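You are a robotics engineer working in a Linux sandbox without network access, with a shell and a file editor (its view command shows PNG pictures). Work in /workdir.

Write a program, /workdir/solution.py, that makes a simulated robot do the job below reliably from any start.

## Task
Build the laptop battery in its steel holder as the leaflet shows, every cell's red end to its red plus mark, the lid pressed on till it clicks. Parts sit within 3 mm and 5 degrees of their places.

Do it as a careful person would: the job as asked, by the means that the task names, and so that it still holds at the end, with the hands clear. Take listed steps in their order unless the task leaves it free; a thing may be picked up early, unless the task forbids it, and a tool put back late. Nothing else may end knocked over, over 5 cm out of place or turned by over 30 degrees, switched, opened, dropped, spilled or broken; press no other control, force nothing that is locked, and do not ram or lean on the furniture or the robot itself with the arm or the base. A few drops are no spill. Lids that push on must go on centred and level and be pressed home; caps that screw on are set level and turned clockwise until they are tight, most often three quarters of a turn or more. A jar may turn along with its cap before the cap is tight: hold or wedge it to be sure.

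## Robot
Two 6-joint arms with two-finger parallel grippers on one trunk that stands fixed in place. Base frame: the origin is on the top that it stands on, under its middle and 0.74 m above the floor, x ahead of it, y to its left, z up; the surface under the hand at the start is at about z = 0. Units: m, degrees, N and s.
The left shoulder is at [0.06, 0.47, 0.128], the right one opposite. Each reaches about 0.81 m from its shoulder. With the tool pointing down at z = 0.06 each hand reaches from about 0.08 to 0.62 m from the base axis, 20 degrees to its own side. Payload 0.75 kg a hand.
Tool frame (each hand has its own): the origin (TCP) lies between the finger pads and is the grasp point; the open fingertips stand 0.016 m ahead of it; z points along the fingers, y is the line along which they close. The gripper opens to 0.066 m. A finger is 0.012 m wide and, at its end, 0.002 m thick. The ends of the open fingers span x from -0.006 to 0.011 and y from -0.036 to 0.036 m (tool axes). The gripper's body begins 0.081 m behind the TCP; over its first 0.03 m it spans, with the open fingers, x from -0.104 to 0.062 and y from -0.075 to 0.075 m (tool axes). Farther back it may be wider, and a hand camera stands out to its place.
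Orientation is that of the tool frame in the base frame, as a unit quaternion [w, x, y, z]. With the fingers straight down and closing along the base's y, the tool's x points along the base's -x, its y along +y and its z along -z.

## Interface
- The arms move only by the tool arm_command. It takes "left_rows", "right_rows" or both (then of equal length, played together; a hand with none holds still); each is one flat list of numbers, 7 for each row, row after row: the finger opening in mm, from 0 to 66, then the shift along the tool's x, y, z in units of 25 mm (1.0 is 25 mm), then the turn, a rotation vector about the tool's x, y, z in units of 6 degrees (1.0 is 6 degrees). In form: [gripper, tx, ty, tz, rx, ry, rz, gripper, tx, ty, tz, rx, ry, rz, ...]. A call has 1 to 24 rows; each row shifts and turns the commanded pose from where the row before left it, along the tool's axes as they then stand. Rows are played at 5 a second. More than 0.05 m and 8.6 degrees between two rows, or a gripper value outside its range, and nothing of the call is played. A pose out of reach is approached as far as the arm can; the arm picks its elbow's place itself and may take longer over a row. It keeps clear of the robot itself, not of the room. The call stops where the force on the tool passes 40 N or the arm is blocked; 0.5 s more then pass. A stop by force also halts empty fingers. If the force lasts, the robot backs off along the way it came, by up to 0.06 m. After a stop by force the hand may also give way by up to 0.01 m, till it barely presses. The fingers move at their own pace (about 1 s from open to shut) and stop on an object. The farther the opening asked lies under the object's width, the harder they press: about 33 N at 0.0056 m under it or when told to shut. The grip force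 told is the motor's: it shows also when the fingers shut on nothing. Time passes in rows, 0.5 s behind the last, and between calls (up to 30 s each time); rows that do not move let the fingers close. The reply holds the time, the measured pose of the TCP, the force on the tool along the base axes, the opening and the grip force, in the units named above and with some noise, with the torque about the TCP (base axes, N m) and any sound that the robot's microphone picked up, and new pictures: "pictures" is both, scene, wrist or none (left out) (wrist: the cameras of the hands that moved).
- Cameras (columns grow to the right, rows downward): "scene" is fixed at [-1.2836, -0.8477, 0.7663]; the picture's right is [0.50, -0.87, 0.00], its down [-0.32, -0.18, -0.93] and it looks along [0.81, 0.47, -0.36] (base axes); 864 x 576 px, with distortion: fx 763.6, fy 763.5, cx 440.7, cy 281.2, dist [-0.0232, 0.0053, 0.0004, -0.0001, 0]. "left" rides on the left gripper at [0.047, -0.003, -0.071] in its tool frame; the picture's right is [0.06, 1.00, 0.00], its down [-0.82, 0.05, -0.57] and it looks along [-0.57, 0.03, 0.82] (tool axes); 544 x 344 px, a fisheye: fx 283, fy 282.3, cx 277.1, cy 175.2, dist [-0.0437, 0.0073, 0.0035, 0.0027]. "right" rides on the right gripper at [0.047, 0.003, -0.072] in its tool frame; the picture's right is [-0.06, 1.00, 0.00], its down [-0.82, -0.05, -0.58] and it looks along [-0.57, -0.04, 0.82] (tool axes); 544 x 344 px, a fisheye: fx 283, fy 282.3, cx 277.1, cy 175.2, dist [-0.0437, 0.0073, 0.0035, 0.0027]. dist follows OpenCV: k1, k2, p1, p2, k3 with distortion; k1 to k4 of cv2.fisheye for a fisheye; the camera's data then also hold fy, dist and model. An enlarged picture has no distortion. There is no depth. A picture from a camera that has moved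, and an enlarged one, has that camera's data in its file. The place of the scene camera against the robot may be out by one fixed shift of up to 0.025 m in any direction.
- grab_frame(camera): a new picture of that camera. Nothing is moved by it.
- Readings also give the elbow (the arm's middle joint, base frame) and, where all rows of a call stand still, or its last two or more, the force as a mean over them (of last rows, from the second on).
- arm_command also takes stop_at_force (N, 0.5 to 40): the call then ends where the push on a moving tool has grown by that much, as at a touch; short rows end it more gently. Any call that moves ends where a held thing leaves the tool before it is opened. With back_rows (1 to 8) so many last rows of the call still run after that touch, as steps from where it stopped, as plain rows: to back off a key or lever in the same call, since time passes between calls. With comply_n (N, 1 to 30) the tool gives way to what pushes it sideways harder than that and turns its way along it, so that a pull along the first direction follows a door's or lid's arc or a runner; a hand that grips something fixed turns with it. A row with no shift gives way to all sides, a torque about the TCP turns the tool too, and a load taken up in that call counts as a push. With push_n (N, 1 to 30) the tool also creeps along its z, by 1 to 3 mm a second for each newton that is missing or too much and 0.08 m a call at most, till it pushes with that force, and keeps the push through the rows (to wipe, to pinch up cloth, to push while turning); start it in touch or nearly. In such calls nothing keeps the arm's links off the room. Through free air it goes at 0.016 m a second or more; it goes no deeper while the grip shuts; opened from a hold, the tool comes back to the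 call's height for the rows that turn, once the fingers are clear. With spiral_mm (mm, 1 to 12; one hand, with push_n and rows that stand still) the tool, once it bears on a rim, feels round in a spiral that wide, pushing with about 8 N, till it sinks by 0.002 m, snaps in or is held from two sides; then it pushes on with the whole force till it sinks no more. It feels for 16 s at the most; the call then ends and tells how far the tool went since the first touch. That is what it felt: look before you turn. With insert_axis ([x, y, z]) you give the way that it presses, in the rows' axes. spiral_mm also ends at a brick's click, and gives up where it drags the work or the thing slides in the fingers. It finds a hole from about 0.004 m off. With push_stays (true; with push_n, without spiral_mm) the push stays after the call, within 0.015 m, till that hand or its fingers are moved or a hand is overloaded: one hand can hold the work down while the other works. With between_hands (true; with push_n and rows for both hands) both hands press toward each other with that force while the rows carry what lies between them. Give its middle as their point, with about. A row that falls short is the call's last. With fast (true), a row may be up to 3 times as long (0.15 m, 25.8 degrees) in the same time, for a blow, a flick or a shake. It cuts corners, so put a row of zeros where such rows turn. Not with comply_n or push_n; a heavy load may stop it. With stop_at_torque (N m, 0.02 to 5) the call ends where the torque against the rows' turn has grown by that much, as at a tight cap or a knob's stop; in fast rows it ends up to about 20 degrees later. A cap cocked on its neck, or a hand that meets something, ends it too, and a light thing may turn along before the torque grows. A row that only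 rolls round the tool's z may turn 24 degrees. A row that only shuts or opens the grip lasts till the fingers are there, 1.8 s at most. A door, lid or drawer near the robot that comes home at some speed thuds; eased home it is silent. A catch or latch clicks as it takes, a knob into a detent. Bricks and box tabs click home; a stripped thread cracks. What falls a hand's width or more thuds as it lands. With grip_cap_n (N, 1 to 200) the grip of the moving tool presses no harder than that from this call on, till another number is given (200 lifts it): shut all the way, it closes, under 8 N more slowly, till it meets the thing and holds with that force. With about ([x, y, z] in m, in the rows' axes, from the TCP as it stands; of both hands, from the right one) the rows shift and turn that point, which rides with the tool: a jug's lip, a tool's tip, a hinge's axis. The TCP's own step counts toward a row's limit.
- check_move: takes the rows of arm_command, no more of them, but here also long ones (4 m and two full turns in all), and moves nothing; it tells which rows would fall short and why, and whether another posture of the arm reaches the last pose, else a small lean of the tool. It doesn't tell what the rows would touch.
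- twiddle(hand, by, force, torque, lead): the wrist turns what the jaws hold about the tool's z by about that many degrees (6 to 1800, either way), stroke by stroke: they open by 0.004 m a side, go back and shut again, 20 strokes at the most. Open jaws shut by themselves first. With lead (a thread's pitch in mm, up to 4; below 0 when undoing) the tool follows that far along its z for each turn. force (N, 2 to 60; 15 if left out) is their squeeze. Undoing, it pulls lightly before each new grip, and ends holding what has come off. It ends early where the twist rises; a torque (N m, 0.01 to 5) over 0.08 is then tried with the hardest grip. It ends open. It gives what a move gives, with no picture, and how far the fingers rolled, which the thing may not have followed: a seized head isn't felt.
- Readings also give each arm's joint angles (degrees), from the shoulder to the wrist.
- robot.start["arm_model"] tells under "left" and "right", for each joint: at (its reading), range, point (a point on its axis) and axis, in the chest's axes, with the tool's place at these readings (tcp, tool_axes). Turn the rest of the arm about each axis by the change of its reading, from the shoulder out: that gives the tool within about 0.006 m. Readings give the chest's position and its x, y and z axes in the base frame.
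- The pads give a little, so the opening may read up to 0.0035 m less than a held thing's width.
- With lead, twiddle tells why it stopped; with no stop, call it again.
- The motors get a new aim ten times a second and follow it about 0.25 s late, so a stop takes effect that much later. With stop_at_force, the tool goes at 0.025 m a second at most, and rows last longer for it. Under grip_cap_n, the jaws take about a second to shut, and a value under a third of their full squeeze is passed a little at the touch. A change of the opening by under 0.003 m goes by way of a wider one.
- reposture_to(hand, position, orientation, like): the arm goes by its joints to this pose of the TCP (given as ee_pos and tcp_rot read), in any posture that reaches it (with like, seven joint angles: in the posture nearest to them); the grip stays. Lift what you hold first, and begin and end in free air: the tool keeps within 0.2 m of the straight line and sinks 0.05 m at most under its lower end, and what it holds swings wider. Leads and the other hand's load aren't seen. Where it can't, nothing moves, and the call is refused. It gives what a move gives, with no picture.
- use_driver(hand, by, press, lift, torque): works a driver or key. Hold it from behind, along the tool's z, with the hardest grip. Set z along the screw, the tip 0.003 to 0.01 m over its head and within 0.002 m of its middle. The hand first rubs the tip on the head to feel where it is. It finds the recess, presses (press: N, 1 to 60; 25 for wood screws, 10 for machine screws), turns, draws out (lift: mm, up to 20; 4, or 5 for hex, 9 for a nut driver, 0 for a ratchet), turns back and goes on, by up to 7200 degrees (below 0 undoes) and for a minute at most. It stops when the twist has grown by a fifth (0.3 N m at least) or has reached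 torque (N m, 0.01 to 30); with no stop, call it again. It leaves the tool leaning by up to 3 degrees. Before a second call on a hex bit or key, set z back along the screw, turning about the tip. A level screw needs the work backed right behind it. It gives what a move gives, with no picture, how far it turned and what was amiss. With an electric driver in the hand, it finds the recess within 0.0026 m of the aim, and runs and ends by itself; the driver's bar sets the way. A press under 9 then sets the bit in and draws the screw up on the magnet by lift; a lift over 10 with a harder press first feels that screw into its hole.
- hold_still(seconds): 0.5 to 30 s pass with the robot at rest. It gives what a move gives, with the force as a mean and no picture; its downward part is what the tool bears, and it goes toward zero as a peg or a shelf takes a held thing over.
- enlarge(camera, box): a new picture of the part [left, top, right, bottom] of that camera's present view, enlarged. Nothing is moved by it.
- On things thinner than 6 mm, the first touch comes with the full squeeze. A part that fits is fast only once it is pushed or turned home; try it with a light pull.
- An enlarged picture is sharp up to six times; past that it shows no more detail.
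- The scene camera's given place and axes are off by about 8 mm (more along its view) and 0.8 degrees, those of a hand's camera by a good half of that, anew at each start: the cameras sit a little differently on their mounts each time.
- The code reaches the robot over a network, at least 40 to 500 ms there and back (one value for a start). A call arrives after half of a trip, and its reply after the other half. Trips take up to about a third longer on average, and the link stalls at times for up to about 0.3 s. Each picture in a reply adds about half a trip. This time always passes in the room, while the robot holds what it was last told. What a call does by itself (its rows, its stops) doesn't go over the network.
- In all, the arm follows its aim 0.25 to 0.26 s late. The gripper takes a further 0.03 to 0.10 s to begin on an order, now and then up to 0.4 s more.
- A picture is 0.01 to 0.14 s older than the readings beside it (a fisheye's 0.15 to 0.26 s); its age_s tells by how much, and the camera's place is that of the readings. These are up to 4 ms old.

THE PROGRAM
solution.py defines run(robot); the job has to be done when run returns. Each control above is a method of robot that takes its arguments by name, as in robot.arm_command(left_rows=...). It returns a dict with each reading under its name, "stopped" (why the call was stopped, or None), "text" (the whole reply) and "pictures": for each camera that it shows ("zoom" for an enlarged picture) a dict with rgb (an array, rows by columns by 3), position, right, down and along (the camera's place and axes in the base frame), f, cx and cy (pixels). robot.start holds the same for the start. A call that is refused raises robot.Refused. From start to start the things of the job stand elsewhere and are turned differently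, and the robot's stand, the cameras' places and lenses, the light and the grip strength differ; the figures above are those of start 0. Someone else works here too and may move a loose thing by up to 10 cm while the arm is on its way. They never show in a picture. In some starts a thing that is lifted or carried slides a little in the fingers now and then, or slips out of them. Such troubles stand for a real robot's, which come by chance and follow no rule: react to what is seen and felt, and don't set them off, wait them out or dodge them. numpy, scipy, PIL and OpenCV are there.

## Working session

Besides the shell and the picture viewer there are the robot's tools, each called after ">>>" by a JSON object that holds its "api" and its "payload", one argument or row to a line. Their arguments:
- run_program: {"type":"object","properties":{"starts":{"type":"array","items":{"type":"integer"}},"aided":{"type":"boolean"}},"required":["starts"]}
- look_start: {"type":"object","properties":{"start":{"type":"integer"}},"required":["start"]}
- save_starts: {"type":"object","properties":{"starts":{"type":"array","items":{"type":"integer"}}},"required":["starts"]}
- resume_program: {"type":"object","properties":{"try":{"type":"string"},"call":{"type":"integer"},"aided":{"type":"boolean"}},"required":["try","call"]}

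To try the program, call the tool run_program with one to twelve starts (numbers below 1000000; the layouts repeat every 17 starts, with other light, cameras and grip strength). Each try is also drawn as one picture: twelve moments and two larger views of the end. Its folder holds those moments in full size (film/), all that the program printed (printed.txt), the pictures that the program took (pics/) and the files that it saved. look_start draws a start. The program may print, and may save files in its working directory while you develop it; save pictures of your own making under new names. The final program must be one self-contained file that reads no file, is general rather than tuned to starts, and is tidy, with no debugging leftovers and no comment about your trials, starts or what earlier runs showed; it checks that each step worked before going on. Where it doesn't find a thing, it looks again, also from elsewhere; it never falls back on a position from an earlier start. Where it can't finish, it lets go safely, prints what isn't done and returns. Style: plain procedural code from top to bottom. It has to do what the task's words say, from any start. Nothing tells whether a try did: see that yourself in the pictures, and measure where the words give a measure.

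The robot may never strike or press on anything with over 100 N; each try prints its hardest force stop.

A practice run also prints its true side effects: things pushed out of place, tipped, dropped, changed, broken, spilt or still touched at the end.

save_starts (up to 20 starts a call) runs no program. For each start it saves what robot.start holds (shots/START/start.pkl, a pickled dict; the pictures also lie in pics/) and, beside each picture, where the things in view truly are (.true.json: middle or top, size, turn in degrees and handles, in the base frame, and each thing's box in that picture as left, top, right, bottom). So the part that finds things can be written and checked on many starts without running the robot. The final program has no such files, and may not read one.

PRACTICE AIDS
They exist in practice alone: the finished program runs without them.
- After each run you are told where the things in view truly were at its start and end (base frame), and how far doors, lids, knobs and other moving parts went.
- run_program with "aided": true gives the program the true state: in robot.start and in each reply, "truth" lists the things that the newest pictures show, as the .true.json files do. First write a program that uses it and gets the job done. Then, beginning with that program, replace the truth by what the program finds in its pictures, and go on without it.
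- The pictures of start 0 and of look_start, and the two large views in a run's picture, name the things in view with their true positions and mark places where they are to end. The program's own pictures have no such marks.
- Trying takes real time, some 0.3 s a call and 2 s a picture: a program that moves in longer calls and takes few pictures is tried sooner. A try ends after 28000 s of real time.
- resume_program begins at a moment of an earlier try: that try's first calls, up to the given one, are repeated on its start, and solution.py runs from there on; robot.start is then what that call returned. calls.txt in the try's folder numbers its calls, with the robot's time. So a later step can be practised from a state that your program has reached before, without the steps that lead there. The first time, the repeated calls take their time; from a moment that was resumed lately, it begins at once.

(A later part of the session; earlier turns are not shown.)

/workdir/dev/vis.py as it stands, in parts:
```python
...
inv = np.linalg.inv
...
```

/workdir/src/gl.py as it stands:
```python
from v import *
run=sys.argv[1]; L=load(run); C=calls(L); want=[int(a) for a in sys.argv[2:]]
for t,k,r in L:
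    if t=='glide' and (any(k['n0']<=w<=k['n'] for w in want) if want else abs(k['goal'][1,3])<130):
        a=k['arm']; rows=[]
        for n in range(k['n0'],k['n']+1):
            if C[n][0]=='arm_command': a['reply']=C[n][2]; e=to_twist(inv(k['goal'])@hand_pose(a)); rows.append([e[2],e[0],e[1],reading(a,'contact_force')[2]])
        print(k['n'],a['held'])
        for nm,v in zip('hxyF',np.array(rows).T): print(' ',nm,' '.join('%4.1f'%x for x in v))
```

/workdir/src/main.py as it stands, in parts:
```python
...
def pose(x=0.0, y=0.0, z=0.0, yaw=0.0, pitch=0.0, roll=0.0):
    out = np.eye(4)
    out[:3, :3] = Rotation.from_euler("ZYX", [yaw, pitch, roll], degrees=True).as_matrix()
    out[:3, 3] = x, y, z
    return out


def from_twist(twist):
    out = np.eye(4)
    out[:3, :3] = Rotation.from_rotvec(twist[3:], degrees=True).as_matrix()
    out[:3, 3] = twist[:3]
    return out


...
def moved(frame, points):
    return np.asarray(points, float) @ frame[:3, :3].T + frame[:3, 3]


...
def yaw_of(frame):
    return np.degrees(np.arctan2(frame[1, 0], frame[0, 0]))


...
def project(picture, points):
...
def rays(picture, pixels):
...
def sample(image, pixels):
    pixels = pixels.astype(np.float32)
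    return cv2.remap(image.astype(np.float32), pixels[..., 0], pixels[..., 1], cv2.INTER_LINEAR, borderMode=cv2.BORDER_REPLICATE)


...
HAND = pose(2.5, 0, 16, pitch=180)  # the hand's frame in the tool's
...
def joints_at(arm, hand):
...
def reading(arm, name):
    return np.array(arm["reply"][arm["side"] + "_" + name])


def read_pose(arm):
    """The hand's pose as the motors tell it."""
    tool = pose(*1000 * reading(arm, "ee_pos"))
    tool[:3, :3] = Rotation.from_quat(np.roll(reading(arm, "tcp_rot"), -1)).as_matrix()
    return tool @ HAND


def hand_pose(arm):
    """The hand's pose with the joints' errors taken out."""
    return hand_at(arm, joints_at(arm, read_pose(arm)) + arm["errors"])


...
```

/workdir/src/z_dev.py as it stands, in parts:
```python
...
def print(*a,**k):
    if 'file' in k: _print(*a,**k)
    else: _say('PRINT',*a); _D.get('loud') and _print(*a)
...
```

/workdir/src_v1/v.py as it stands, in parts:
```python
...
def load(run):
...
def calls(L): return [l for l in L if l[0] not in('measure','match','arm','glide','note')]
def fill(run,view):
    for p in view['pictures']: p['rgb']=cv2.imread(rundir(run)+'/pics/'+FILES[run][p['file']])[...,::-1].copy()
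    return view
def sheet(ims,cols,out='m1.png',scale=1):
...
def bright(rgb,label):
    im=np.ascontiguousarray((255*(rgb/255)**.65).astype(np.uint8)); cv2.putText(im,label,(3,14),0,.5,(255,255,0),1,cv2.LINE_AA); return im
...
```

```bash
cd /workdir/src && cat > st.py <<'E'
# truth of parts in the shell's frame at given calls (default: at each PRINT)
from v import *
def state(r):
    T=r.get('truth',[]); sh=[x for x in T if 'shell' in x['name']]
    if not sh: return ''
    S=pose(*1000*np.array(sh[0]['centre']),sh[0]['yaw']); out=[]
    for x in T:
        p=moved(inv(S),1000*np.array(x['centre']))
        if abs(p[0])<125 and abs(p[1])<48 and 'holder' not in x['name']:
            nm=[w for w in('shell','plate','board','cell','lid','rack','tray') if w in x['name']]
            out.append('%s(%.0f,%.0f,z%.0f,t%d)'%(nm[0][:2] if nm else x['name'],p[0],p[1],1000*x['centre'][2],x['tilt']))
    return ' '.join(out)
if __name__=='__main__':
    L=load(sys.argv[1]); C=calls(L)
    for n in sys.argv[2:]: print(n,state(C[int(n)][2]))
E
python3 st.py 18:13 232 235 260 298 331 400 458 510 572 626 631 683 747 859 975; python3 - <<'E'
import os; os.chdir('/workdir/src')
from v import *
L=load('18:13'); C=calls(L)
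for x in C[0][2]['truth']: print(x)
E
```

```text
232 sh(-0,0,z18,t0) pl(-35,-5,z22,t9) pl(37,-5,z23,t8) bo(2,30,z67,t3)
235 sh(-0,0,z18,t0) pl(-35,-5,z22,t9) pl(37,-5,z23,t8) bo(-1,23,z46,t2)
260 sh(-0,0,z18,t0) pl(-35,-5,z22,t9) pl(37,-5,z22,t9) bo(1,22,z22,t0)
298 sh(-0,0,z18,t0) pl(-36,-6,z22,t9) pl(36,-7,z22,t9) bo(1,21,z22,t1)
331 sh(-0,0,z18,t0) pl(-37,-6,z23,t0) pl(36,-6,z22,t9) bo(2,21,z28,t6)
400 sh(-0,0,z18,t0) pl(-36,-6,z22,t9) pl(36,-6,z22,t9) ce(76,7,z30,t6)
458 sh(-0,0,z18,t0) pl(-35,-5,z22,t9) pl(37,-5,z22,t9) ce(73,5,z28,t11)
510 sh(-0,0,z18,t0) pl(-36,-6,z22,t10) pl(36,-6,z22,t9) ce(2,6,z26,t5) ce(73,5,z28,t11)
572 sh(-0,0,z18,t0) pl(-37,-6,z23,t0) pl(36,-5,z22,t9) ce(-0,7,z26,t5) ce(73,5,z28,t14)
626 sh(-0,0,z18,t0) pl(-37,-6,z22,t0) pl(37,-5,z22,t10) ce(-0,6,z26,t5) ce(-71,7,z26,t3) ce(74,4,z28,t14)
631 sh(-0,0,z18,t0) pl(-37,-5,z23,t0) pl(37,-4,z22,t8) ce(-0,6,z26,t5) ce(-72,5,z23,t20) ce(73,7,z28,t10)
683 sh(-0,0,z18,t0) pl(-36,-5,z22,t0) pl(37,-4,z22,t8) ce(73,-17,z28,t9) ce(-0,6,z26,t5) ce(-72,5,z23,t20) ce(73,6,z28,t10)
747 sh(-0,0,z18,t0) pl(-36,-5,z23,t0) pl(36,-5,z23,t0) ce(74,-15,z28,t9) ce(1,6,z26,t5) ce(-72,7,z23,t25) ce(73,7,z28,t9)
859 sh(-0,0,z18,t0) pl(-36,-5,z23,t0) pl(37,-4,z23,t7) ce(74,-15,z28,t9) ce(1,6,z26,t5) ce(0,-16,z23,t11) ce(-71,7,z23,t22) ce(73,7,z28,t9)
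975 sh(-0,0,z18,t0) pl(-36,-5,z23,t0) pl(36,-5,z23,t0) ce(-71,-16,z23,t1) ce(74,-16,z28,t9) ce(1,6,z26,t5) ce(0,-16,z23,t11) ce(-71,6,z23,t21) ce(73,6,z28,t9)
{'name': 'steel battery holder', 'centre': [0.149, 0.019, 0.009], 'size': [0.25, 0.096, 0.018], 'yaw': -102.0, 'tilt': 0, 'foot_top_z': [0.0, 0.018]}
{'name': 'lower battery shell', 'centre': [-0.009, -0.232, 0.006], 'size': [0.214, 0.055, 0.012], 'yaw': -80.0, 'tilt': 0, 'foot_top_z': [0.0, 0.012]}
{'name': 'contact plate', 'centre': [0.192, -0.215, 0.014], 'size': [0.004, 0.04, 0.017], 'yaw': -86.0, 'tilt': 0, 'foot_top_z': [0.005, 0.022]}
{'name': 'contact plate', 'centre': [0.195, -0.255, 0.014], 'size': [0.004, 0.04, 0.017], 'yaw': -86.0, 'tilt': 0, 'foot_top_z': [0.005, 0.022]}
{'name': 'protection board', 'centre': [0.204, -0.343, 0.013], 'size': [0.11, 0.006, 0.017], 'yaw': -86.0, 'tilt': 1, 'foot_top_z': [0.005, 0.022]}
{'name': 'lithium cell', 'centre': [0.063, 0.334, 0.014], 'size': [0.065, 0.018, 0.018], 'yaw': -6.0, 'tilt': 0, 'foot_top_z': [0.005, 0.023]}
{'name': 'lithium cell', 'centre': [0.058, 0.284, 0.014], 'size': [0.065, 0.018, 0.018], 'yaw': 174.0, 'tilt': 0, 'foot_top_z': [0.005, 0.023]}
{'name': 'lithium cell', 'centre': [0.053, 0.234, 0.014], 'size': [0.065, 0.018, 0.018], 'yaw': -6.0, 'tilt': 0, 'foot_top_z': [0.005, 0.023]}
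{'name': 'lithium cell', 'centre': [0.163, 0.323, 0.014], 'size': [0.065, 0.018, 0.018], 'yaw': -6.0, 'tilt': 0, 'foot_top_z': [0.005, 0.023]}
{'name': 'lithium cell', 'centre': [0.157, 0.273, 0.014], 'size': [0.065, 0.018, 0.018], 'yaw': -6.0, 'tilt': 0, 'foot_top_z': [0.005, 0.023]}
{'name': 'lithium cell', 'centre': [0.152, 0.224, 0.014], 'size': [0.065, 0.018, 0.018], 'yaw': 174.0, 'tilt': 0, 'foot_top_z': [0.005, 0.023]}
{'name': 'battery lid', 'centre': [0.091, -0.295, 0.007], 'size': [0.218, 0.059, 0.014], 'yaw': -89.0, 'tilt': 0, 'foot_top_z': [0.0, 0.014]}
{'name': 'leaflet', 'centre': [0.415, -0.046, 0.133], 'size': [0.42, 0.193, 0.265], 'yaw': -72.0, 'tilt': 0, 'foot_top_z': [0.0, 0.265]}
{'name': 'slotted parts rack', 'centre': [0.199, -0.303, 0.007], 'size': [0.21, 0.06, 0.013], 'yaw': -86.0, 'tilt': 0, 'foot_top_z': [0.0, 0.013]}
{'name': 'cell rack', 'centre': [0.108, 0.279, 0.004], 'size': [0.15, 0.184, 0.008], 'yaw': -96.0, 'tilt': 0, 'foot_top_z': [0.0, 0.008]}
```

```bash
cd /workdir/src && python3 st.py 18:13 538 565 713 741 797 825 852 915 942 969 | sed 's/pl([^)]*) //g' | cut -c1-100; python3 gl.py 18:13 620 790 820 845 910; python3 v.py 18:13 626 797 825 859 969 975
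```

```text
538 sh(-0,0,z18,t0) ce(2,6,z27,t4) ce(73,5,z28,t11)
565 sh(-0,0,z18,t0) ce(1,6,z27,t4) ce(73,5,z28,t13)
713 sh(-0,0,z18,t0) ce(73,-16,z28,t9) ce(1,6,z26,t5) ce(-71,7,z23,t25) ce(73,7,z28,t9)
741 sh(-0,0,z18,t0) ce(71,-16,z29,t2) ce(1,6,z26,t5) ce(-72,7,z23,t25) ce(73,7,z28,t9)
797 sh(-0,0,z18,t0) ce(73,-15,z28,t9) ce(-0,6,z26,t5) ce(-2,-17,z28,t3) ce(-72,7,z23,t24) ce(72,7,z2
825 sh(-0,0,z18,t0) ce(73,-15,z28,t9) ce(-0,6,z26,t5) ce(1,-15,z27,t5) ce(-72,7,z23,t25) ce(72,7,z28
852 sh(-0,0,z18,t0) ce(73,-15,z28,t9) ce(-0,6,z26,t5) ce(-1,-15,z26,t4) ce(-72,7,z23,t24) ce(73,7,z2
915 sh(-0,0,z18,t0) ce(-71,-15,z27,t19) ce(73,-15,z28,t9) ce(-0,6,z26,t5) ce(-1,-16,z23,t11) ce(-72,
942 sh(-0,0,z18,t0) ce(-71,-16,z26,t18) ce(73,-16,z28,t9) ce(-0,6,z26,t5) ce(-1,-16,z23,t11) ce(-72,
969 sh(-0,0,z18,t0) ce(-72,-15,z26,t18) ce(73,-16,z28,t9) ce(1,6,z26,t5) ce(-1,-16,z23,t12) ce(-72,6
624 cell 3
  h 33.1 30.3 27.3 25.5 23.1 21.5 19.0 17.9 15.1 14.8 13.0 10.4 10.3 10.1  5.3  4.7  4.5  3.7  3.5  3.4
  x  2.4  1.3  0.4  1.1  0.2  0.6  0.3  0.8 -0.0  0.3 -0.7 -1.2 -1.2 -1.1  0.7  1.2  1.3  1.1  1.0  1.2
  y  2.1  1.4  0.3  0.5  0.0  0.0 -0.3 -0.1 -0.5 -0.5  1.7  0.6  0.5  0.4 -0.0 -0.0 -0.0  0.3  0.3  0.3
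  F  0.2  1.3  1.5 -0.5  0.1  0.7  1.1  0.0  0.0  0.8  0.6  0.4  3.2  4.8  0.5  0.7  0.1  3.9  7.0 11.8
795 cell 5
  h 31.4 30.9 27.2 25.1 22.8 21.0 19.4 17.3 16.3 13.8 11.4  9.4  7.7  7.7  7.3  7.1  7.0
  x  0.2  0.8  0.5  1.0  0.7  0.2  0.4  0.9  0.7  1.1 -0.1 -0.9 -1.3 -1.2 -0.9 -0.6 -0.4
  y  1.7  1.7  1.5  0.8  0.7 -0.5 -0.4 -0.1 -0.1 -0.2  1.1  0.1 -0.2 -0.2 -0.2 -0.1 -0.0
  F -0.3  0.8 -0.3  0.7  0.4  0.6  0.7  0.2  1.0  0.2  0.3 -0.5  1.5  5.6  4.6  6.6  7.5
823 cell 5
  h 34.5 31.4 29.6 28.7 27.3 25.0 24.3 22.3 21.4 21.5 20.5 18.0 15.6 13.3 12.0  9.6  9.0  8.0  7.7  6.5  6.3
  x  4.3  3.2  1.8  2.2  1.9  1.2  1.1  0.2  0.2  1.1  1.3  0.6 -0.1 -0.3  0.1 -0.1  1.0  1.3  1.5  1.5  1.6
  y  0.1 -0.3  1.3  1.1  1.2  1.1  0.9  0.7  0.8  1.0  1.3  1.0  0.1 -0.0 -0.1 -0.2  1.3  1.2  1.2  1.1  1.0
  F -0.9  0.4 -0.4 -0.9  0.0 -0.6 -0.2  0.4  0.6  0.7 -0.5 -0.2  0.2 -0.3 -0.3 -0.6 -0.1  0.6  0.3  5.3  8.9
850 cell 5
  h 39.4 35.8 33.0 31.5 29.5 27.6 25.5 22.7 20.3 18.6 17.5 15.4 14.4 12.1  9.2  8.3  7.2  6.3  5.9  5.9
  x  3.6  2.3  1.1  1.4  2.1  1.3  1.2  0.9  0.8  0.8  0.8  0.8  0.7 -0.3 -1.0 -1.3 -0.9 -0.9 -0.7 -0.5
  y  1.2  0.6  1.4  1.3  1.0  1.1  0.3  0.5  0.7  0.6  0.7  0.7  0.5  0.9  0.4  0.5  0.6  0.6  0.7  0.7
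  F  1.0 -0.3  0.7 -0.7  0.1  0.7  0.7  0.9 -0.1  0.5  1.0  1.1  0.4  0.7 -0.4  0.1  1.9  1.9  4.7  7.4
913 cell 6
  h 33.6 29.8 27.4 25.4 22.5 19.9 17.6 16.4 15.0 13.7 12.2 11.3 10.3  9.4  6.7  6.7  6.2  6.2
  x -4.8 -5.1 -5.2 -4.8 -5.9 -4.7 -4.6 -4.7 -4.5 -4.2 -3.9 -3.5 -3.2 -2.4 -1.4 -0.6 -0.4 -0.0
  y  1.6  1.1  0.6  0.7 -0.3  1.3  1.1  0.9 -0.0 -0.2 -0.2 -0.2 -0.0 -0.2 -0.2  0.3  0.4  0.8
  F  0.7 -0.5  0.3  1.0  0.0  0.7  1.6  0.1  0.2 -0.4 -0.6  3.2  4.2  3.7  4.1  3.9  5.8  8.6
```

View /workdir/pics/m1.png

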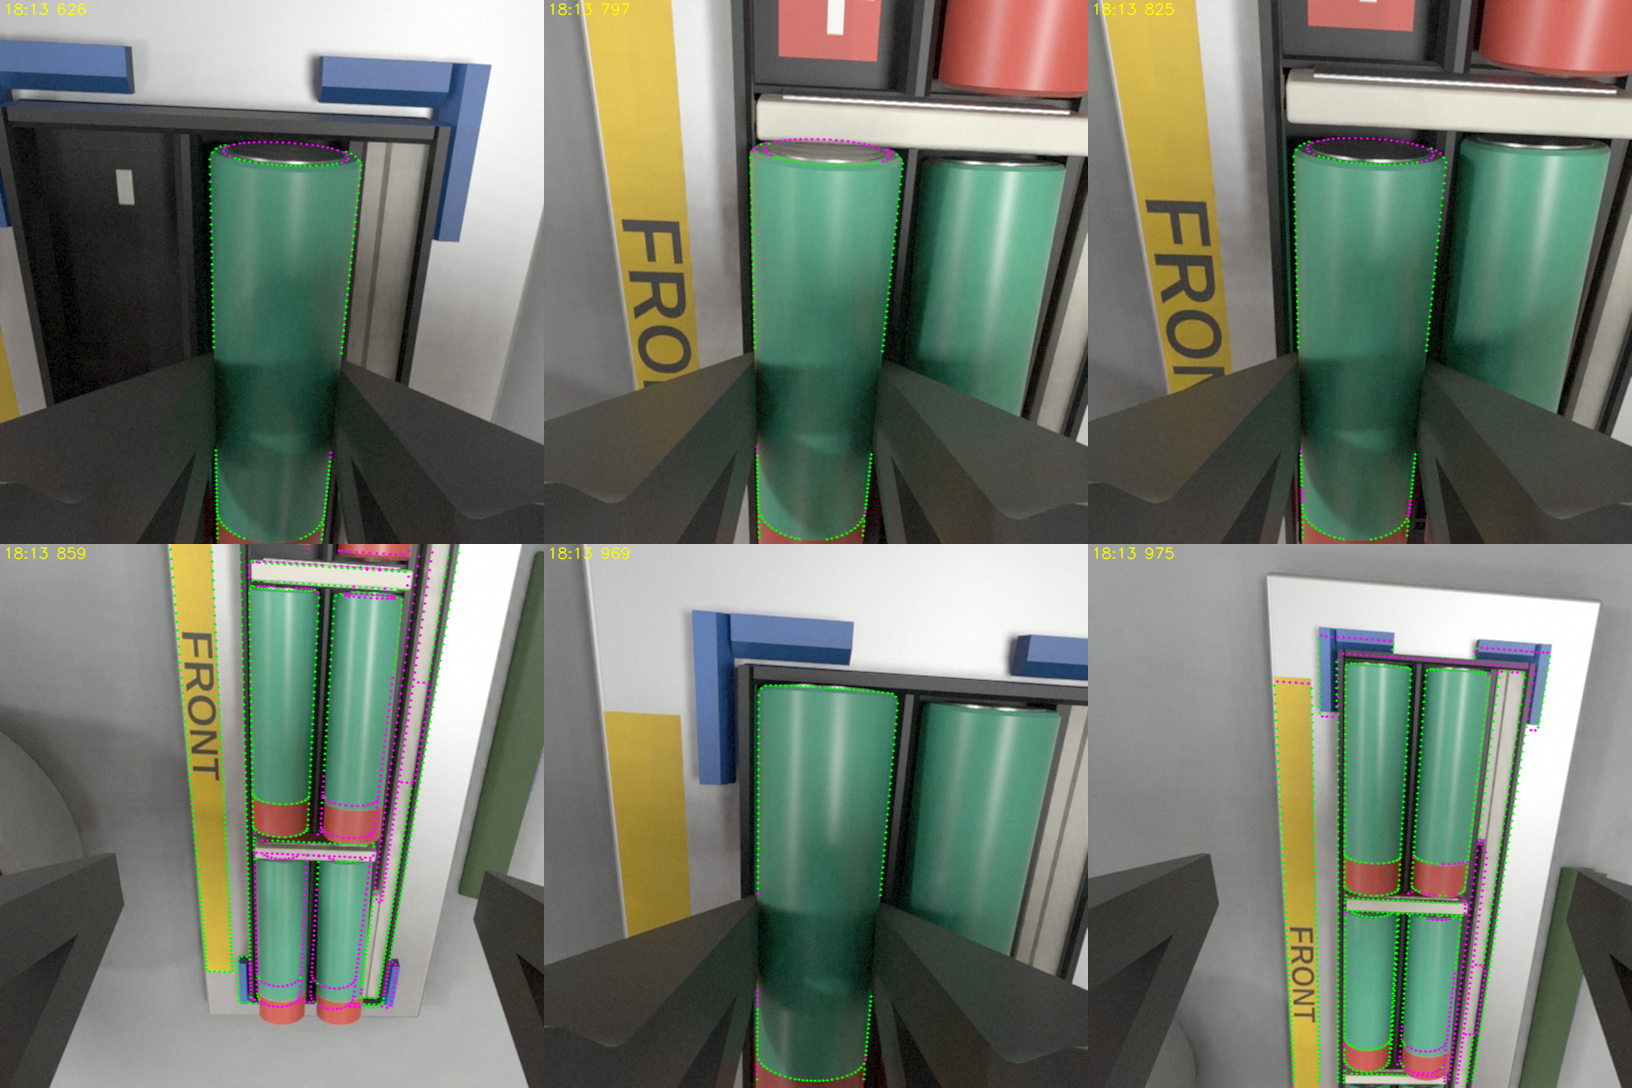

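```bash
cd /workdir/src && cat > t2.py <<'E'
from v import *
run='18:13'; L=load(run); seen=set()
for t,k,r in L:
    if t=='measure' and len(k['view']['pictures'])==2 and k['n'] not in seen and k['n'] in (101,124,150,179,207,235,357,381,458,604,631):
        seen.add(k['n']); v=fill(run,k['view']); b,z=v['pictures']
        h,w=z['rgb'].shape[:2]; px=np.stack(np.meshgrid(np.arange(w),np.arange(h)),-1).reshape(-1,2).astype(float)
        im=sample(b['rgb'],project(b,rays(z,px)).reshape(h,w,2)).mean(2)
        zz=cv2.GaussianBlur(z['rgb'].astype(np.float32).mean(2),(0,0),2)
        W=np.eye(2,3,dtype=np.float32); c,W=cv2.findTransformECC(im,zz,W,cv2.MOTION_AFFINE)
        print(k['n'],round(z['f']),round(z['cx']),round(z['cy']),(w,h),'%.3f'%c,W[:,:2].ravel().round(4).tolist(),(W@[272,272,1]-272).round(2))
E
python3 t2.py
```

```text
101 581 293 463 (544, 544) 0.989 [0.9998000264167786, -0.00279999990016222, 0.0, 0.9980000257492065] [ 0.44 -0.08]
124 656 262 498 (544, 544) 0.982 [1.0, 0.002199999988079071, 0.0010000000474974513, 1.0023000240325928] [-0.16 -0.77]
150 552 281 443 (544, 544) 0.989 [1.000599980354309, 0.000699999975040555, 0.0003000000142492354, 1.0017999410629272] [-0.29 -0.72]
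179 656 262 498 (544, 544) 0.983 [0.9998000264167786, 0.0003000000142492354, -0.0, 1.0017999410629272] [-0.03 -0.7 ]
207 552 275 442 (544, 544) 0.991 [1.000100016593933, 9.999999747378752e-05, 0.00019999999494757503, 1.0016000270843506] [-0.13 -0.52]
235 654 262 501 (544, 544) 0.996 [1.0013999938964844, 0.000699999975040555, -0.0007999999797903001, 0.9994999766349792] [-0.07 -0.06]
357 581 299 463 (544, 544) 0.993 [0.9979000091552734, -0.0, 0.0003000000142492354, 0.9976999759674072] [-0.03 -0.36]
381 652 285 506 (544, 544) 0.993 [1.0024000406265259, 0.00019999999494757503, 0.001500000013038516, 0.9990000128746033] [-0.19 -0.73]
458 555 286 436 (544, 544) 0.992 [1.0027999877929688, -9.999999747378752e-05, -0.0007999999797903001, 1.003999948501587] [-0.34 -0.14]
604 652 285 506 (544, 544) 0.992 [1.002500057220459, 0.0013000000035390258, 0.0005000000237487257, 1.0006999969482422] [ 0.07 -0.62]
631 551 295 444 (544, 544) 0.993 [1.0010000467300415, 0.0003000000142492354, 0.002099999925121665, 1.003499984741211] [-0.24 -0.82]
```

```bash
cd /workdir/src && ls ../runs | tr '\n' ' '; cat > t3.py <<'E'
from st import *
for d in sorted(glob.glob('/workdir/runs/*')):
    f=d+'/log.pkl'
    if not os.path.exists(f): continue
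    out=[]
    with open(f,'rb') as h:
        while True:
            try: out.append(pickle.load(h))
            except Exception: break
    if len(out)==1 and isinstance(out[0],list): out=out[0]
    seq=[]
    for e in out:
        for r in (e if isinstance(e,(tuple,list)) else [e]):
            if isinstance(r,dict) and r.get('truth'):
                s=state(r); b=[w for w in s.split() if w.startswith('bo')]
                if b and 'z22' in b[0] or b and 'z23' in b[0]:
                    k=(b[0].split(',')[-1][:-1],s.count('ce('),s.count('li('))
                    if not seq or seq[-1]!=k: seq.append(k)
    if seq: print(d[-12:],' '.join('%s/%d%s'%(a,b,'L'*c) for a,b,c in seq))
E
python3 t3.py
```

```text
002_start3 003_start3 004_start3 005_start3 006_start3 006_start5 007_start3 008_start0 008_start1 008_start10 008_start2 008_start7 008_start9 009_start0 010_start0 010_start2 011_start0 012_start0 013_start0 013_start10 013_start2 013_start3 013_start5 013_start7 013_start9 014_start0 014_start2 014_start9 015_start0 016_start0 017_start0 018_start0 018_start1 018_start13 018_start5 /018_start13 t1/0 t0/0 t1/0
```

```bash
cd /workdir/src && ls ../runs/014_start0 ../runs/012_start0; for r in 014_start0 014_start2 013_start0 013_start2 013_start3 013_start5 013_start7 013_start10 012_start0; do wc -l ../runs/$r/calls.txt; done; python3 - <<'E'
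import pickle
with open('/workdir/runs/014_start0/log.pkl','rb') as h:
    for i in range(3):
        e=pickle.load(h); print(type(e), [type(x) if not isinstance(x,dict) else list(x)[:30] for x in e] if isinstance(e,(tuple,list)) else list(e))
E
```

```text
../runs/012_start0:
calls.txt
chk.pkl
film
film.png
pics
printed.txt
servo.pkl
solution.py

../runs/014_start0:
calls.txt
dev.txt
film
film.png
log.pkl
pics
printed.txt
solution.py
593 ../runs/014_start0/calls.txt
562 ../runs/014_start2/calls.txt
187 ../runs/013_start0/calls.txt
187 ../runs/013_start2/calls.txt
107 ../runs/013_start3/calls.txt
107 ../runs/013_start5/calls.txt
107 ../runs/013_start7/calls.txt
187 ../runs/013_start10/calls.txt
292 ../runs/012_start0/calls.txt
<class 'tuple'> [<class 'str'>, [], ['stopped', 'text', 'time_s', 'left_ee_pos', 'left_tcp_rot', 'left_contact_force', 'left_wrist_torque', 'left_opening', 'left_grip_force', 'left_joint angles', 'left_elbow', 'right_ee_pos', 'right_tcp_rot', 'right_contact_force', 'right_wrist_torque', 'right_opening', 'right_grip_force', 'right_joint angles', 'right_elbow', 'chest position', 'chest axes', 'truth', 'pictures', 'arm_model']]
<class 'tuple'> [<class 'str'>, ['left_rows'], ['stopped', 'text', 'time_s', 'left_ee_pos', 'left_tcp_rot', 'left_contact_force', 'left_wrist_torque', 'left_opening', 'left_grip_force', 'left_joint angles', 'left_elbow', 'right_ee_pos', 'right_tcp_rot', 'right_contact_force', 'right_wrist_torque', 'right_opening', 'right_grip_force', 'right_joint angles', 'right_elbow', "left joints allow a turn about the tool's z of", 'chest position', 'chest axes', 'truth', 'pictures']]
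<class 'tuple'> [<class 'str'>, ['right_rows'], ['stopped', 'text', 'time_s', 'left_ee_pos', 'left_tcp_rot', 'left_contact_force', 'left_wrist_torque', 'left_opening', 'left_grip_force', 'left_joint angles', 'left_elbow', 'right_ee_pos', 'right_tcp_rot', 'right_contact_force', 'right_wrist_torque', 'right_opening', 'right_grip_force', 'right_joint angles', 'right_elbow', "right joints allow a turn about the tool's z of", 'chest position', 'chest axes', 'truth', 'pictures']]
```

```bash
cd /workdir/src && cat > t3.py <<'E'
from st import *
for d in ('014_start0','014_start2'):
    out=[]
    with open('/workdir/runs/'+d+'/log.pkl','rb') as h:
        while True:
            try: out.append(pickle.load(h))
            except Exception: break
    C=calls(out); print(d,len(C))
    for n in range(100,len(C),70): print(n,state(C[n][2]))
E
python3 t3.py
```

```text
014_start0 594
100 sh(0,0,z18,t0)
170 sh(0,0,z18,t0) pl(-36,-6,z23,t0) pl(34,-5,z38,t3)
240 sh(0,0,z18,t0) pl(-36,-5,z23,t0) pl(37,-5,z22,t9)
310 sh(0,0,z18,t0) pl(-36,-6,z23,t0) pl(36,-6,z23,t5) ce(71,6,z23,t11)
380 sh(-0,0,z18,t0) pl(-37,-5,z22,t10) pl(36,-6,z22,t4) ce(-1,7,z26,t5) ce(-74,6,z29,t7) ce(71,6,z23,t11)
450 sh(0,0,z18,t0) pl(-37,-6,z22,t9) pl(35,-5,z22,t9) ce(70,-16,z26,t6) ce(-2,7,z26,t5) ce(-76,6,z28,t9) ce(71,7,z23,t11)
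520 sh(0,0,z18,t0) pl(-37,-4,z22,t9) pl(36,-5,z22,t8) ce(72,-15,z26,t10) ce(-1,8,z26,t5) ce(-0,-16,z26,t5) ce(-75,6,z28,t9) ce(72,7,z23,t11)
590 sh(0,0,z18,t0) pl(-37,-4,z23,t1) pl(35,-5,z22,t7) ce(-72,-16,z23,t31) ce(71,-15,z26,t11) ce(-1,8,z26,t5) ce(-1,-15,z26,t5) ce(-72,6,z23,t2) ce(71,8,z23,t11) li(10,-8,z34,t4)
014_start2 563
100 sh(0,-0,z18,t0)
170 sh(0,0,z18,t0)
240 sh(0,-0,z18,t0) ce(54,18,z69,t2)
310 sh(0,-0,z18,t0) ce(-10,7,z27,t4) ce(51,21,z32,t18)
380 sh(0,0,z18,t0) ce(-14,8,z27,t7) ce(-89,4,z30,t13) ce(51,21,z31,t20)
450 sh(0,-0,z18,t0) ce(59,-16,z26,t6) ce(-14,7,z27,t7) ce(-12,-17,z29,t1) ce(-88,5,z30,t12) ce(51,20,z31,t20)
520 sh(0,-0,z18,t0) ce(-84,-16,z29,t25) ce(59,-16,z26,t6) ce(-14,8,z27,t8) ce(-14,-16,z26,t6) ce(-85,9,z29,t11) ce(51,21,z31,t21)
```

```bash
cd /workdir/src && cat > jt.py <<'E'
from v import *
def track(run,side):
    L=load(run); C=calls(L); a=dict([k for t,k,r in L if t=='arm' and k['side']==side][0]); a['reply']=C[0][2]
    T=read_pose(a)@inv(HAND); out=[]
    for n,(t,k,r) in enumerate(C):
        if t=='arm_command' and side+'_rows' in k:
            for row in np.reshape(k[side+'_rows'],(-1,7)): T=T@from_twist(np.r_[row[1:4]*25,row[4:]*6])
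            a['reply']=r; out.append((n,r['time_s'],joints_at(a,T@HAND),joints_at(a,read_pose(a)),reading(a,'contact_force'),(T@HAND)[:3,3]-read_pose(a)[:3,3],hand_pose(a)[:3,3]))
    return out
if __name__=='__main__':
    o=track(sys.argv[1],sys.argv[2]); prev=None
    for n,t,c,q,F,d,p in o:
        if int(sys.argv[3])<=n<=int(sys.argv[4]): print(n,'lag',' '.join('%5.2f'%x for x in c-q),' dq',' '.join('%5.2f'%x for x in q-prev),' d',d.round(1),p.round(1))
        prev=q
E
python3 jt.py 18:13 left 356 400; python3 jt.py 18:13 left 778 795
```

```text
356 lag -0.01  0.53  0.14 -0.92 -0.29  0.87  dq  0.01  0.04  0.06  0.00 -0.09 -0.00  d [-2.9 -0.1 -3.2] [141.6 218.2  37.4]
358 lag  0.04  0.15  0.30 -0.85 -0.42  0.59  dq -0.05  0.61  0.18  0.04 -0.44  0.48  d [-2.5  0.1 -2.1] [141.3 218.7  33.9]
359 lag  0.01  0.48 -0.02 -0.71 -0.07  0.35  dq  0.02 -0.09  0.56  0.01 -0.84  0.10  d [-2.1 -0.1 -2.3] [141.3 219.4  32. ]
360 lag -0.03  0.39  0.10 -0.56  0.01  0.15  dq  0.03  0.38  0.04 -0.03 -0.53  0.03  d [-2.1  0.9 -2.3] [141.6 218.4  30.1]
361 lag  0.13  0.45  0.07 -0.99 -0.12  0.52  dq -0.17  0.10  0.30  0.55 -0.28 -0.53  d [-2.4  0.2 -2.5] [142.1 219.7  28.5]
362 lag  0.04  0.46  0.14 -1.05 -0.19  0.29  dq  0.09  0.24  0.05  0.01 -0.30  0.18  d [-3.1  0.3 -2.9] [142.6 219.5  27.2]
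363 lag  0.06  0.47  0.12 -1.15 -0.09  0.39  dq -0.03  0.19  0.16 -0.03 -0.45 -0.15  d [-3.3  0.6 -2.9] [142.5 219.2  25.7]
364 lag  0.06  0.48  0.22 -1.26 -0.20  0.42  dq -0.01  0.17  0.08  0.01 -0.25 -0.03  d [-3.7  0.8 -3.3] [142.5 219.1  24.6]
365 lag  0.01  0.32  0.10 -1.01 -0.15  0.53  dq  0.03  0.33  0.30 -0.34 -0.40 -0.11  d [-2.9 -0.  -2. ] [141.4 220.1  21.9]
366 lag -0.06  0.51  0.15 -0.86 -0.52  0.41  dq  0.07  0.11 -0.00 -0.09  0.04  0.24  d [-2.7 -0.7 -3. ] [141.3 220.4  21.4]
367 lag -0.04  0.34  0.12 -0.89 -0.44  0.56  dq -0.02  0.49  0.04  0.08 -0.42 -0.09  d [-2.6 -0.9 -2.2] [141.6 220.1  19. ]
368 lag -0.05  0.30  0.17 -0.84 -0.34  0.64  dq  0.01  0.33 -0.01 -0.03 -0.43  0.01  d [-2.7 -0.2 -2.2] [141.8 219.1  17.5]
369 lag  0.04  0.48  0.05 -0.96 -0.00  0.71  dq -0.09  0.01  0.28  0.15 -0.69  0.01  d [-2.8  0.6 -2.6] [142.  218.5  16.4]
370 lag  0.01  0.61  0.11 -0.87 -0.08  0.53  dq  0.02  0.02  0.16 -0.05 -0.29  0.15  d [-2.8  1.  -3.4] [141.9 218.6  15.7]
371 lag -0.03  0.50  0.15 -0.70 -0.04  0.34  dq  0.03  0.26  0.17 -0.12 -0.40  0.10  d [-2.5  1.3 -3. ] [141.6 218.8  13.9]
372 lag -0.04  0.44  0.27 -0.64 -0.48  0.24  dq  0.01  0.24  0.05  0.03  0.08 -0.02  d [-2.2  0.5 -3.2] [141.4 219.9  12.6]
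373 lag  0.03  0.25  0.33 -0.66 -0.45  0.29  dq -0.06  0.48 -0.00  0.08 -0.37 -0.14  d [-2.   0.7 -2.5] [141.5 219.5  10.4]
374 lag -0.03  0.17  0.23 -0.97 -0.20  0.46  dq  0.06  0.08  0.09  0.31 -0.26 -0.16  d [-3.1  0.5 -1.8] [142.6 219.7   9.7]
375 lag  0.04 -0.71 -0.48 -0.87 -0.10  0.12  dq  0.03 -2.28 -2.90 -0.07  6.69  0.38  d [-0.9 -5.2  5.3] [142.6 219.8  31.7]
376 lag -0.23  0.22 -1.13 -0.90  0.10 -0.03  dq -7.40 34.49 -59.68  0.94 24.45 -92.01  d [-4.3 -5.8  3.7] [151.1  -7.8  79.5]
377 lag -0.21 -0.13 -0.80 -0.81  0.01 -0.37  dq -1.13 10.91 -18.98 -0.10  8.13 -0.45  d [-4.4 -4.1  5.1] [148.6 -55.9  79.6]
378 lag -0.20 -0.15 -0.76 -0.81 -0.01 -0.36  dq -0.01  0.02 -0.04 -0.00  0.02 -0.01  d [-4.3 -4.   5.1] [148.5 -56.   79.6]
379 lag -0.40 -0.26 -0.29 -0.88 -0.12 -0.38  dq -2.24  2.12  0.85 -0.05 -2.46 -1.64  d [-6.8 -2.9  3.6] [128.  -62.4  55.2]
380 lag -0.41 -0.32 -0.20 -0.81 -0.23 -0.41  dq  0.01  0.07 -0.09 -0.06  0.12  0.03  d [-6.7 -3.   3.8] [127.9 -62.3  55.1]
382 lag -0.33 -0.47 -0.03 -1.11 -0.27  0.00  dq -0.09  0.03  0.66  0.01 -0.68 -0.15  d [-7.1 -2.6  4.3] [127.  -61.9  51.4]
383 lag -0.29 -0.55 -0.07 -0.71 -0.22  0.22  dq -0.05  0.02  0.69 -0.57 -0.66  0.06  d [-5.2 -2.5  5.4] [124.4 -61.5  47.6]
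384 lag -0.24 -0.53  0.24 -0.85 -0.20  0.15  dq -0.06  0.02  0.11  0.35 -0.47  0.27  d [-5.3 -1.   3.6] [125.2 -62.7  46.8]
385 lag -0.30 -0.63  0.25 -0.60 -0.15 -0.05  dq  0.06 -0.04  0.71 -0.15 -0.64  0.19  d [-5.  -0.9  4.5] [125.1 -61.9  43.5]
386 lag -0.28 -0.60  0.24 -0.50 -0.18 -0.06  dq -0.03 -0.05  0.46  0.01 -0.41 -0.06  d [-4.4 -0.9  4.2] [124.8 -61.3  41.6]
387 lag -0.28 -0.62  0.44 -0.43 -0.24 -0.18  dq  0.00  0.07  0.10  0.07 -0.27  0.07  d [-4.2 -0.3  3.5] [125.1 -61.8  40.4]
388 lag -0.23 -0.64  0.13 -0.83 -0.22 -0.16  dq -0.05  0.00  0.70  0.50 -0.40 -0.12  d [-5.1 -1.8  5.1] [126.3 -59.8  36.9]
389 lag -0.21 -0.46 -0.01 -0.98 -0.42 -0.21  dq -0.02  0.03  0.04  0.04  0.09 -0.03  d [-5.4 -2.9  4.1] [126.2 -59.3  36.4]
390 lag -0.25 -0.45 -0.16 -1.07 -0.53 -0.42  dq  0.04  0.29 -0.10 -0.02  0.06  0.13  d [-5.9 -4.1  4.7] [126.5 -59.   34.2]
391 lag -0.26 -0.45 -0.33 -0.94 -0.59 -0.49  dq  0.01  0.33 -0.15 -0.28  0.06 -0.04  d [-5.4 -5.2  5.6] [125.5 -59.1  31.9]
392 lag -0.23 -0.42 -0.33 -0.94 -0.62 -0.55  dq -0.02  0.31 -0.34 -0.00  0.03 -0.02  d [-5.2 -5.2  5.4] [125.4 -60.1  30.7]
393 lag -0.20 -0.30 -0.27 -1.02 -0.87 -0.53  dq -0.04  0.08 -0.14  0.10  0.13 -0.12  d [-5.1 -5.6  3.9] [125.4 -60.1  30.7]
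394 lag -0.21 -0.13 -0.28 -0.99 -1.02 -0.60  dq  0.01  0.03 -0.05 -0.00  0.02  0.01  d [-5.1 -6.   2.4] [125.5 -60.2  30.7]
395 lag -0.22 -0.14 -0.02 -0.92 -0.73 -0.16  dq  0.01  0.18 -0.31 -0.06 -0.43 -0.49  d [-5.2 -3.6  1.1] [125.7 -63.   30.4]
396 lag -0.26 -0.39  0.72 -0.91 -0.96 -0.06  dq  0.03  0.04 -0.06  0.03 -0.24  0.11  d [-5.7 -1.5 -0.3] [126.2 -64.1  30.3]
397 lag -0.23 -0.71  1.33 -0.96 -0.99  0.18  dq -0.03 -0.03  0.35  0.03 -0.57 -0.08  d [-5.9  0.8 -0.3] [126.1 -64.6  28.8]
398 lag -0.22 -0.82  1.37 -0.98 -0.68  0.46  dq -0.02 -0.31  1.02  0.04 -0.96 -0.09  d [-5.9  2.   0.5] [125.9 -63.8  26.5]
399 lag -0.25 -0.76  1.21 -0.82 -0.61  0.40  dq  0.03 -0.06  0.16 -0.16 -0.07  0.06  d [-5.6  1.6  0.8] [125.6 -63.4  26.2]
779 lag -0.12 -0.23  0.25 -1.11 -0.82  0.03  dq -0.05 -0.03  0.51 -0.44 -0.47  0.15  d [-4.6 -2.5  0.5] [121.   16.7  48.4]
780 lag -0.08 -0.00  0.36 -1.26 -0.91  0.03  dq -0.04 -0.03  0.14  0.04 -0.37  0.02  d [-4.9 -1.8 -2. ] [120.9  16.1  48. ]
781 lag -0.11 -0.15  0.40 -1.29 -0.90 -0.01  dq  0.02  0.28  0.31 -0.05 -0.50 -0.01  d [-5.2 -1.8 -1. ] [120.8  16.4  44.2]
782 lag -0.03 -0.20  0.57 -1.38 -1.02 -0.08  dq -0.09  0.21  0.09  0.01 -0.30  0.04  d [-4.9 -1.3 -1.3] [120.1  16.   42.1]
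783 lag -0.09 -0.17  0.52 -1.24 -0.93 -0.36  dq  0.05  0.08  0.34 -0.10 -0.48  0.13  d [-4.9 -1.2 -1.3] [120.2  16.3  39.8]
784 lag -0.02 -0.02  0.30 -1.13 -0.82 -0.14  dq -0.08 -0.03  0.44 -0.08 -0.45 -0.40  d [-3.9 -1.7 -1.5] [119.2  17.   38. ]
785 lag -0.03  0.01  0.31 -0.96 -0.86 -0.18  dq  0.01  0.16  0.07  0.01 -0.23 -0.01  d [-3.4 -1.7 -1.7] [119.3  16.8  36.4]
786 lag -0.05 -0.10  0.43 -0.81 -0.86 -0.20  dq  0.02  0.27 -0.01  0.01 -0.26 -0.01  d [-3.1 -1.2 -1.4] [119.5  16.3  34.3]
787 lag -0.10 -0.02  0.42 -0.58 -0.87 -0.29  dq  0.05  0.01  0.19 -0.10 -0.27  0.07  d [-2.7 -1.1 -1.9] [119.5  16.4  33.3]
788 lag -0.08 -0.20  0.52 -0.46 -0.78 -0.25  dq -0.02  0.28  0.05  0.01 -0.33 -0.05  d [-2.3 -0.4 -0.9] [119.4  15.9  30.8]
789 lag -0.02 -0.20  0.31 -0.97 -0.55  0.14  dq -0.06  0.05  0.43  0.67 -0.52 -0.40  d [-3.4 -0.8 -0.1] [121.1  16.8  28.4]
790 lag -0.02 -0.25  0.30 -0.91 -0.77  0.19  dq  0.00  0.17  0.13 -0.20 -0.02  0.08  d [-3.1 -1.8  0.5] [120.3  17.8  26.4]
791 lag -0.00 -0.19  0.16 -0.98 -0.85  0.19  dq -0.02  0.16  0.09  0.05 -0.09  0.10  d [-3.1 -2.8  0.6] [120.2  18.3  24.7]
792 lag  0.01  0.06  0.05 -1.00 -1.00  0.21  dq -0.01  0.02 -0.03  0.00  0.01 -0.01  d [-3.  -3.6 -0.9] [120.1  18.2  24.7]
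793 lag  0.01  0.24 -0.01 -1.01 -1.11  0.22  dq -0.00  0.08 -0.06  0.00 -0.03 -0.01  d [-2.9 -4.1 -2. ] [120.1  17.9  24.3]
794 lag  0.00  0.50 -0.18 -0.98 -1.05  0.28  dq  0.01 -0.02  0.09 -0.03 -0.22 -0.06  d [-2.9 -4.3 -3.3] [120.1  17.5  24.1]
795 lag  0.00  0.65 -0.15 -0.97 -1.24  0.32  dq -0.00  0.04 -0.05 -0.00  0.01 -0.00  d [-2.8 -4.6 -4.7] [120.1  17.3  24. ]
```

```bash
cd /workdir/src && python3 v.py 18:13 978 980 982 1003 1005 1044 1048 1068 1074; python3 st.py 18:13 1003 1005 1017 1044 1068 1074 | sed 's/pl([^)]*) //g'
```

```text
1003 sh(-0,0,z18,t0) ce(-71,-16,z23,t1) ce(74,-16,z28,t9) ce(1,6,z26,t5) ce(0,-16,z23,t11) ce(-71,6,z23,t21) ce(73,6,z28,t9) li(-1,-0,z75,t1)
1005 sh(-0,0,z18,t0) ce(-71,-16,z23,t1) ce(74,-16,z28,t9) ce(1,6,z26,t5) ce(0,-16,z23,t11) ce(-71,6,z23,t21) ce(73,6,z28,t9) li(-5,-1,z56,t1)
1017 sh(-0,0,z18,t0) ce(-71,-16,z23,t1) ce(73,-15,z28,t9) ce(-0,6,z26,t5) ce(-1,-16,z23,t11) ce(-72,6,z23,t21) ce(72,6,z28,t9) li(6,-2,z38,t1)
1044 sh(-0,0,z18,t0) ce(-71,-15,z23,t3) ce(72,-16,z23,t0) ce(-0,6,z26,t5) ce(-1,-16,z23,t11) ce(-72,6,z23,t20) ce(71,6,z23,t0) li(7,-1,z34,t3)
1068 sh(-0,0,z18,t0) ce(-73,-17,z23,t1) ce(71,-16,z23,t0) ce(-0,6,z26,t5) ce(-1,-16,z23,t11) ce(-72,6,z23,t20) ce(71,6,z23,t0) li(8,-0,z34,t3)
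1074 sh(-0,0,z18,t0) ce(-72,-15,z23,t0) ce(72,-15,z23,t0) ce(1,6,z26,t5) ce(0,-16,z23,t10) ce(-71,6,z23,t22) ce(72,6,z23,t0) li(7,0,z34,t3)
```

View /workdir/pics/m1.png

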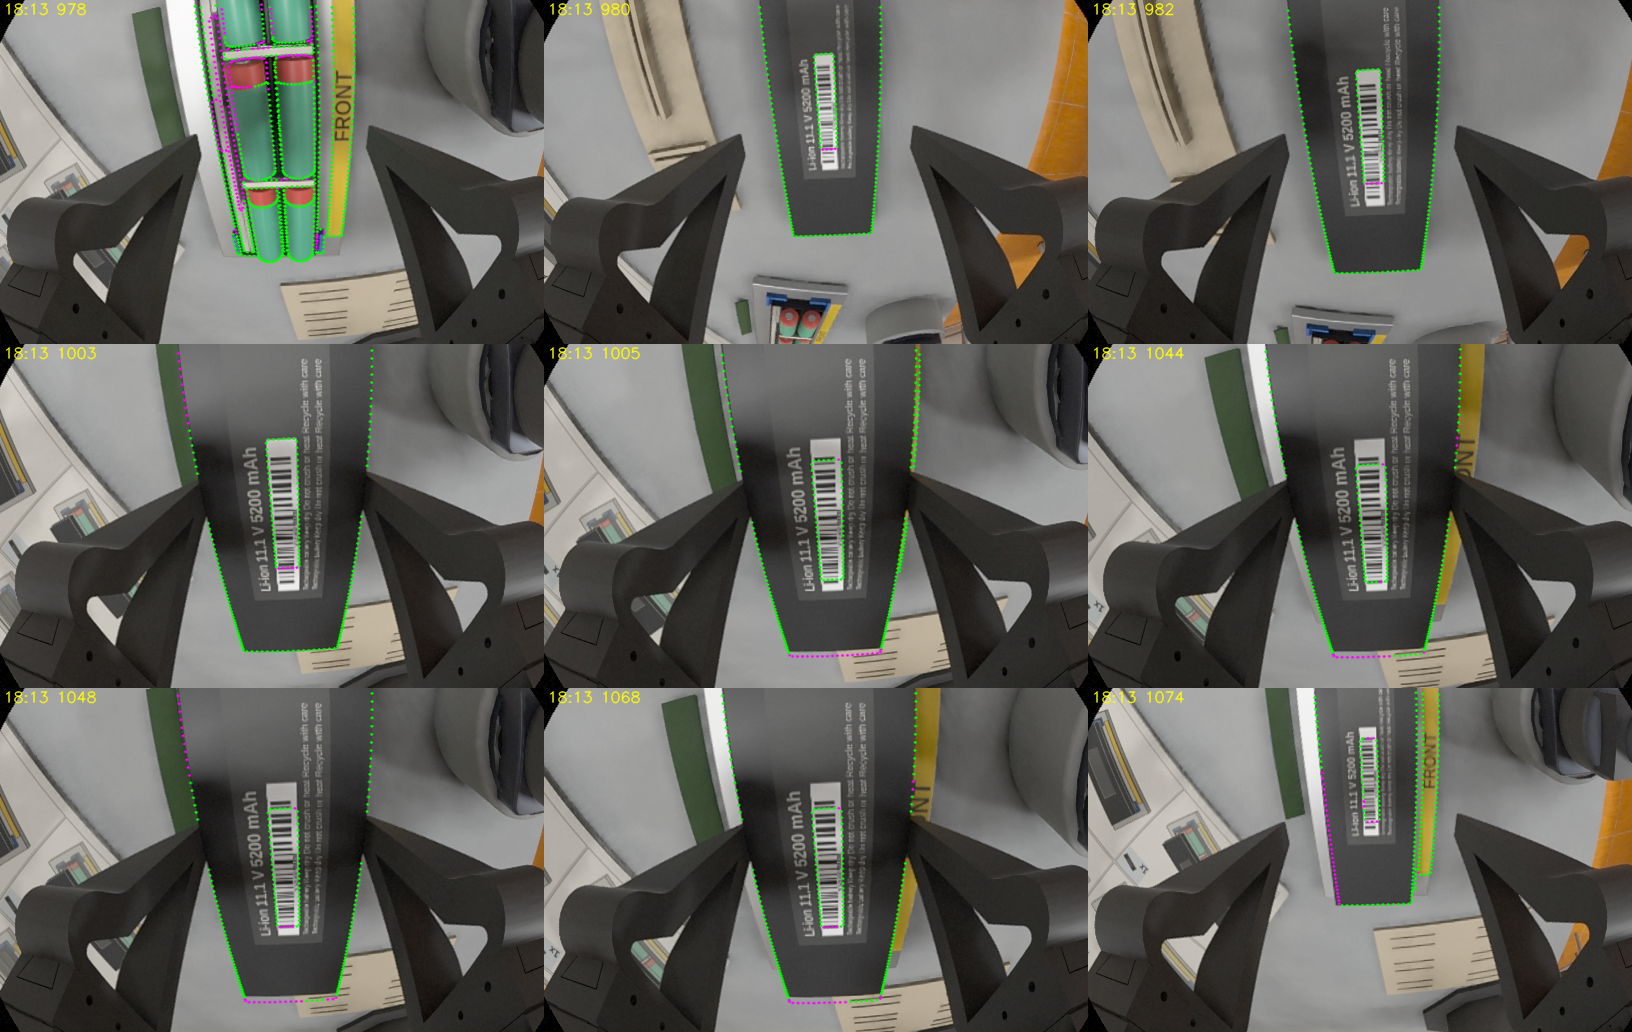

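```bash
cd /workdir/src && cat > t4.py <<'E'
from v import *
ims=[]
for run,ns in (('18:13',(45,980,982,1003)),('18:1',(range(60)))):
    L=load(run); done=set()
    for t,k,r in L:
        if t=='measure' and k['names']==['lid'] and k['n'] in ns and r>0.7 and k['n'] not in done:
            done.add(k['n']); v=fill(run,k['view']); p=v['pictures'][0]; T=k['after']['lid']
            xs,ys=np.meshgrid(np.arange(-115,115,1/6),np.arange(18,-18,-1/6))
            px=project(p,moved(inv(v['camera'])@T,np.c_[xs.ravel(),ys.ravel(),np.full(xs.size,14.0)])).reshape(xs.shape+(2,))
            im=bright(sample(p['rgb'],px),f"{run} {k['n']} {r:.2f} yaw {yaw_of(T):.0f}")
            for x in range(-110,111,10): cv2.line(im,((x+115)*6,200),((x+115)*6,215-0*x),(255,0,0) if x else (0,255,0))
            ims.append(im)
sheet(ims,1)
E
python3 t4.py
```

```text
(no output)
```

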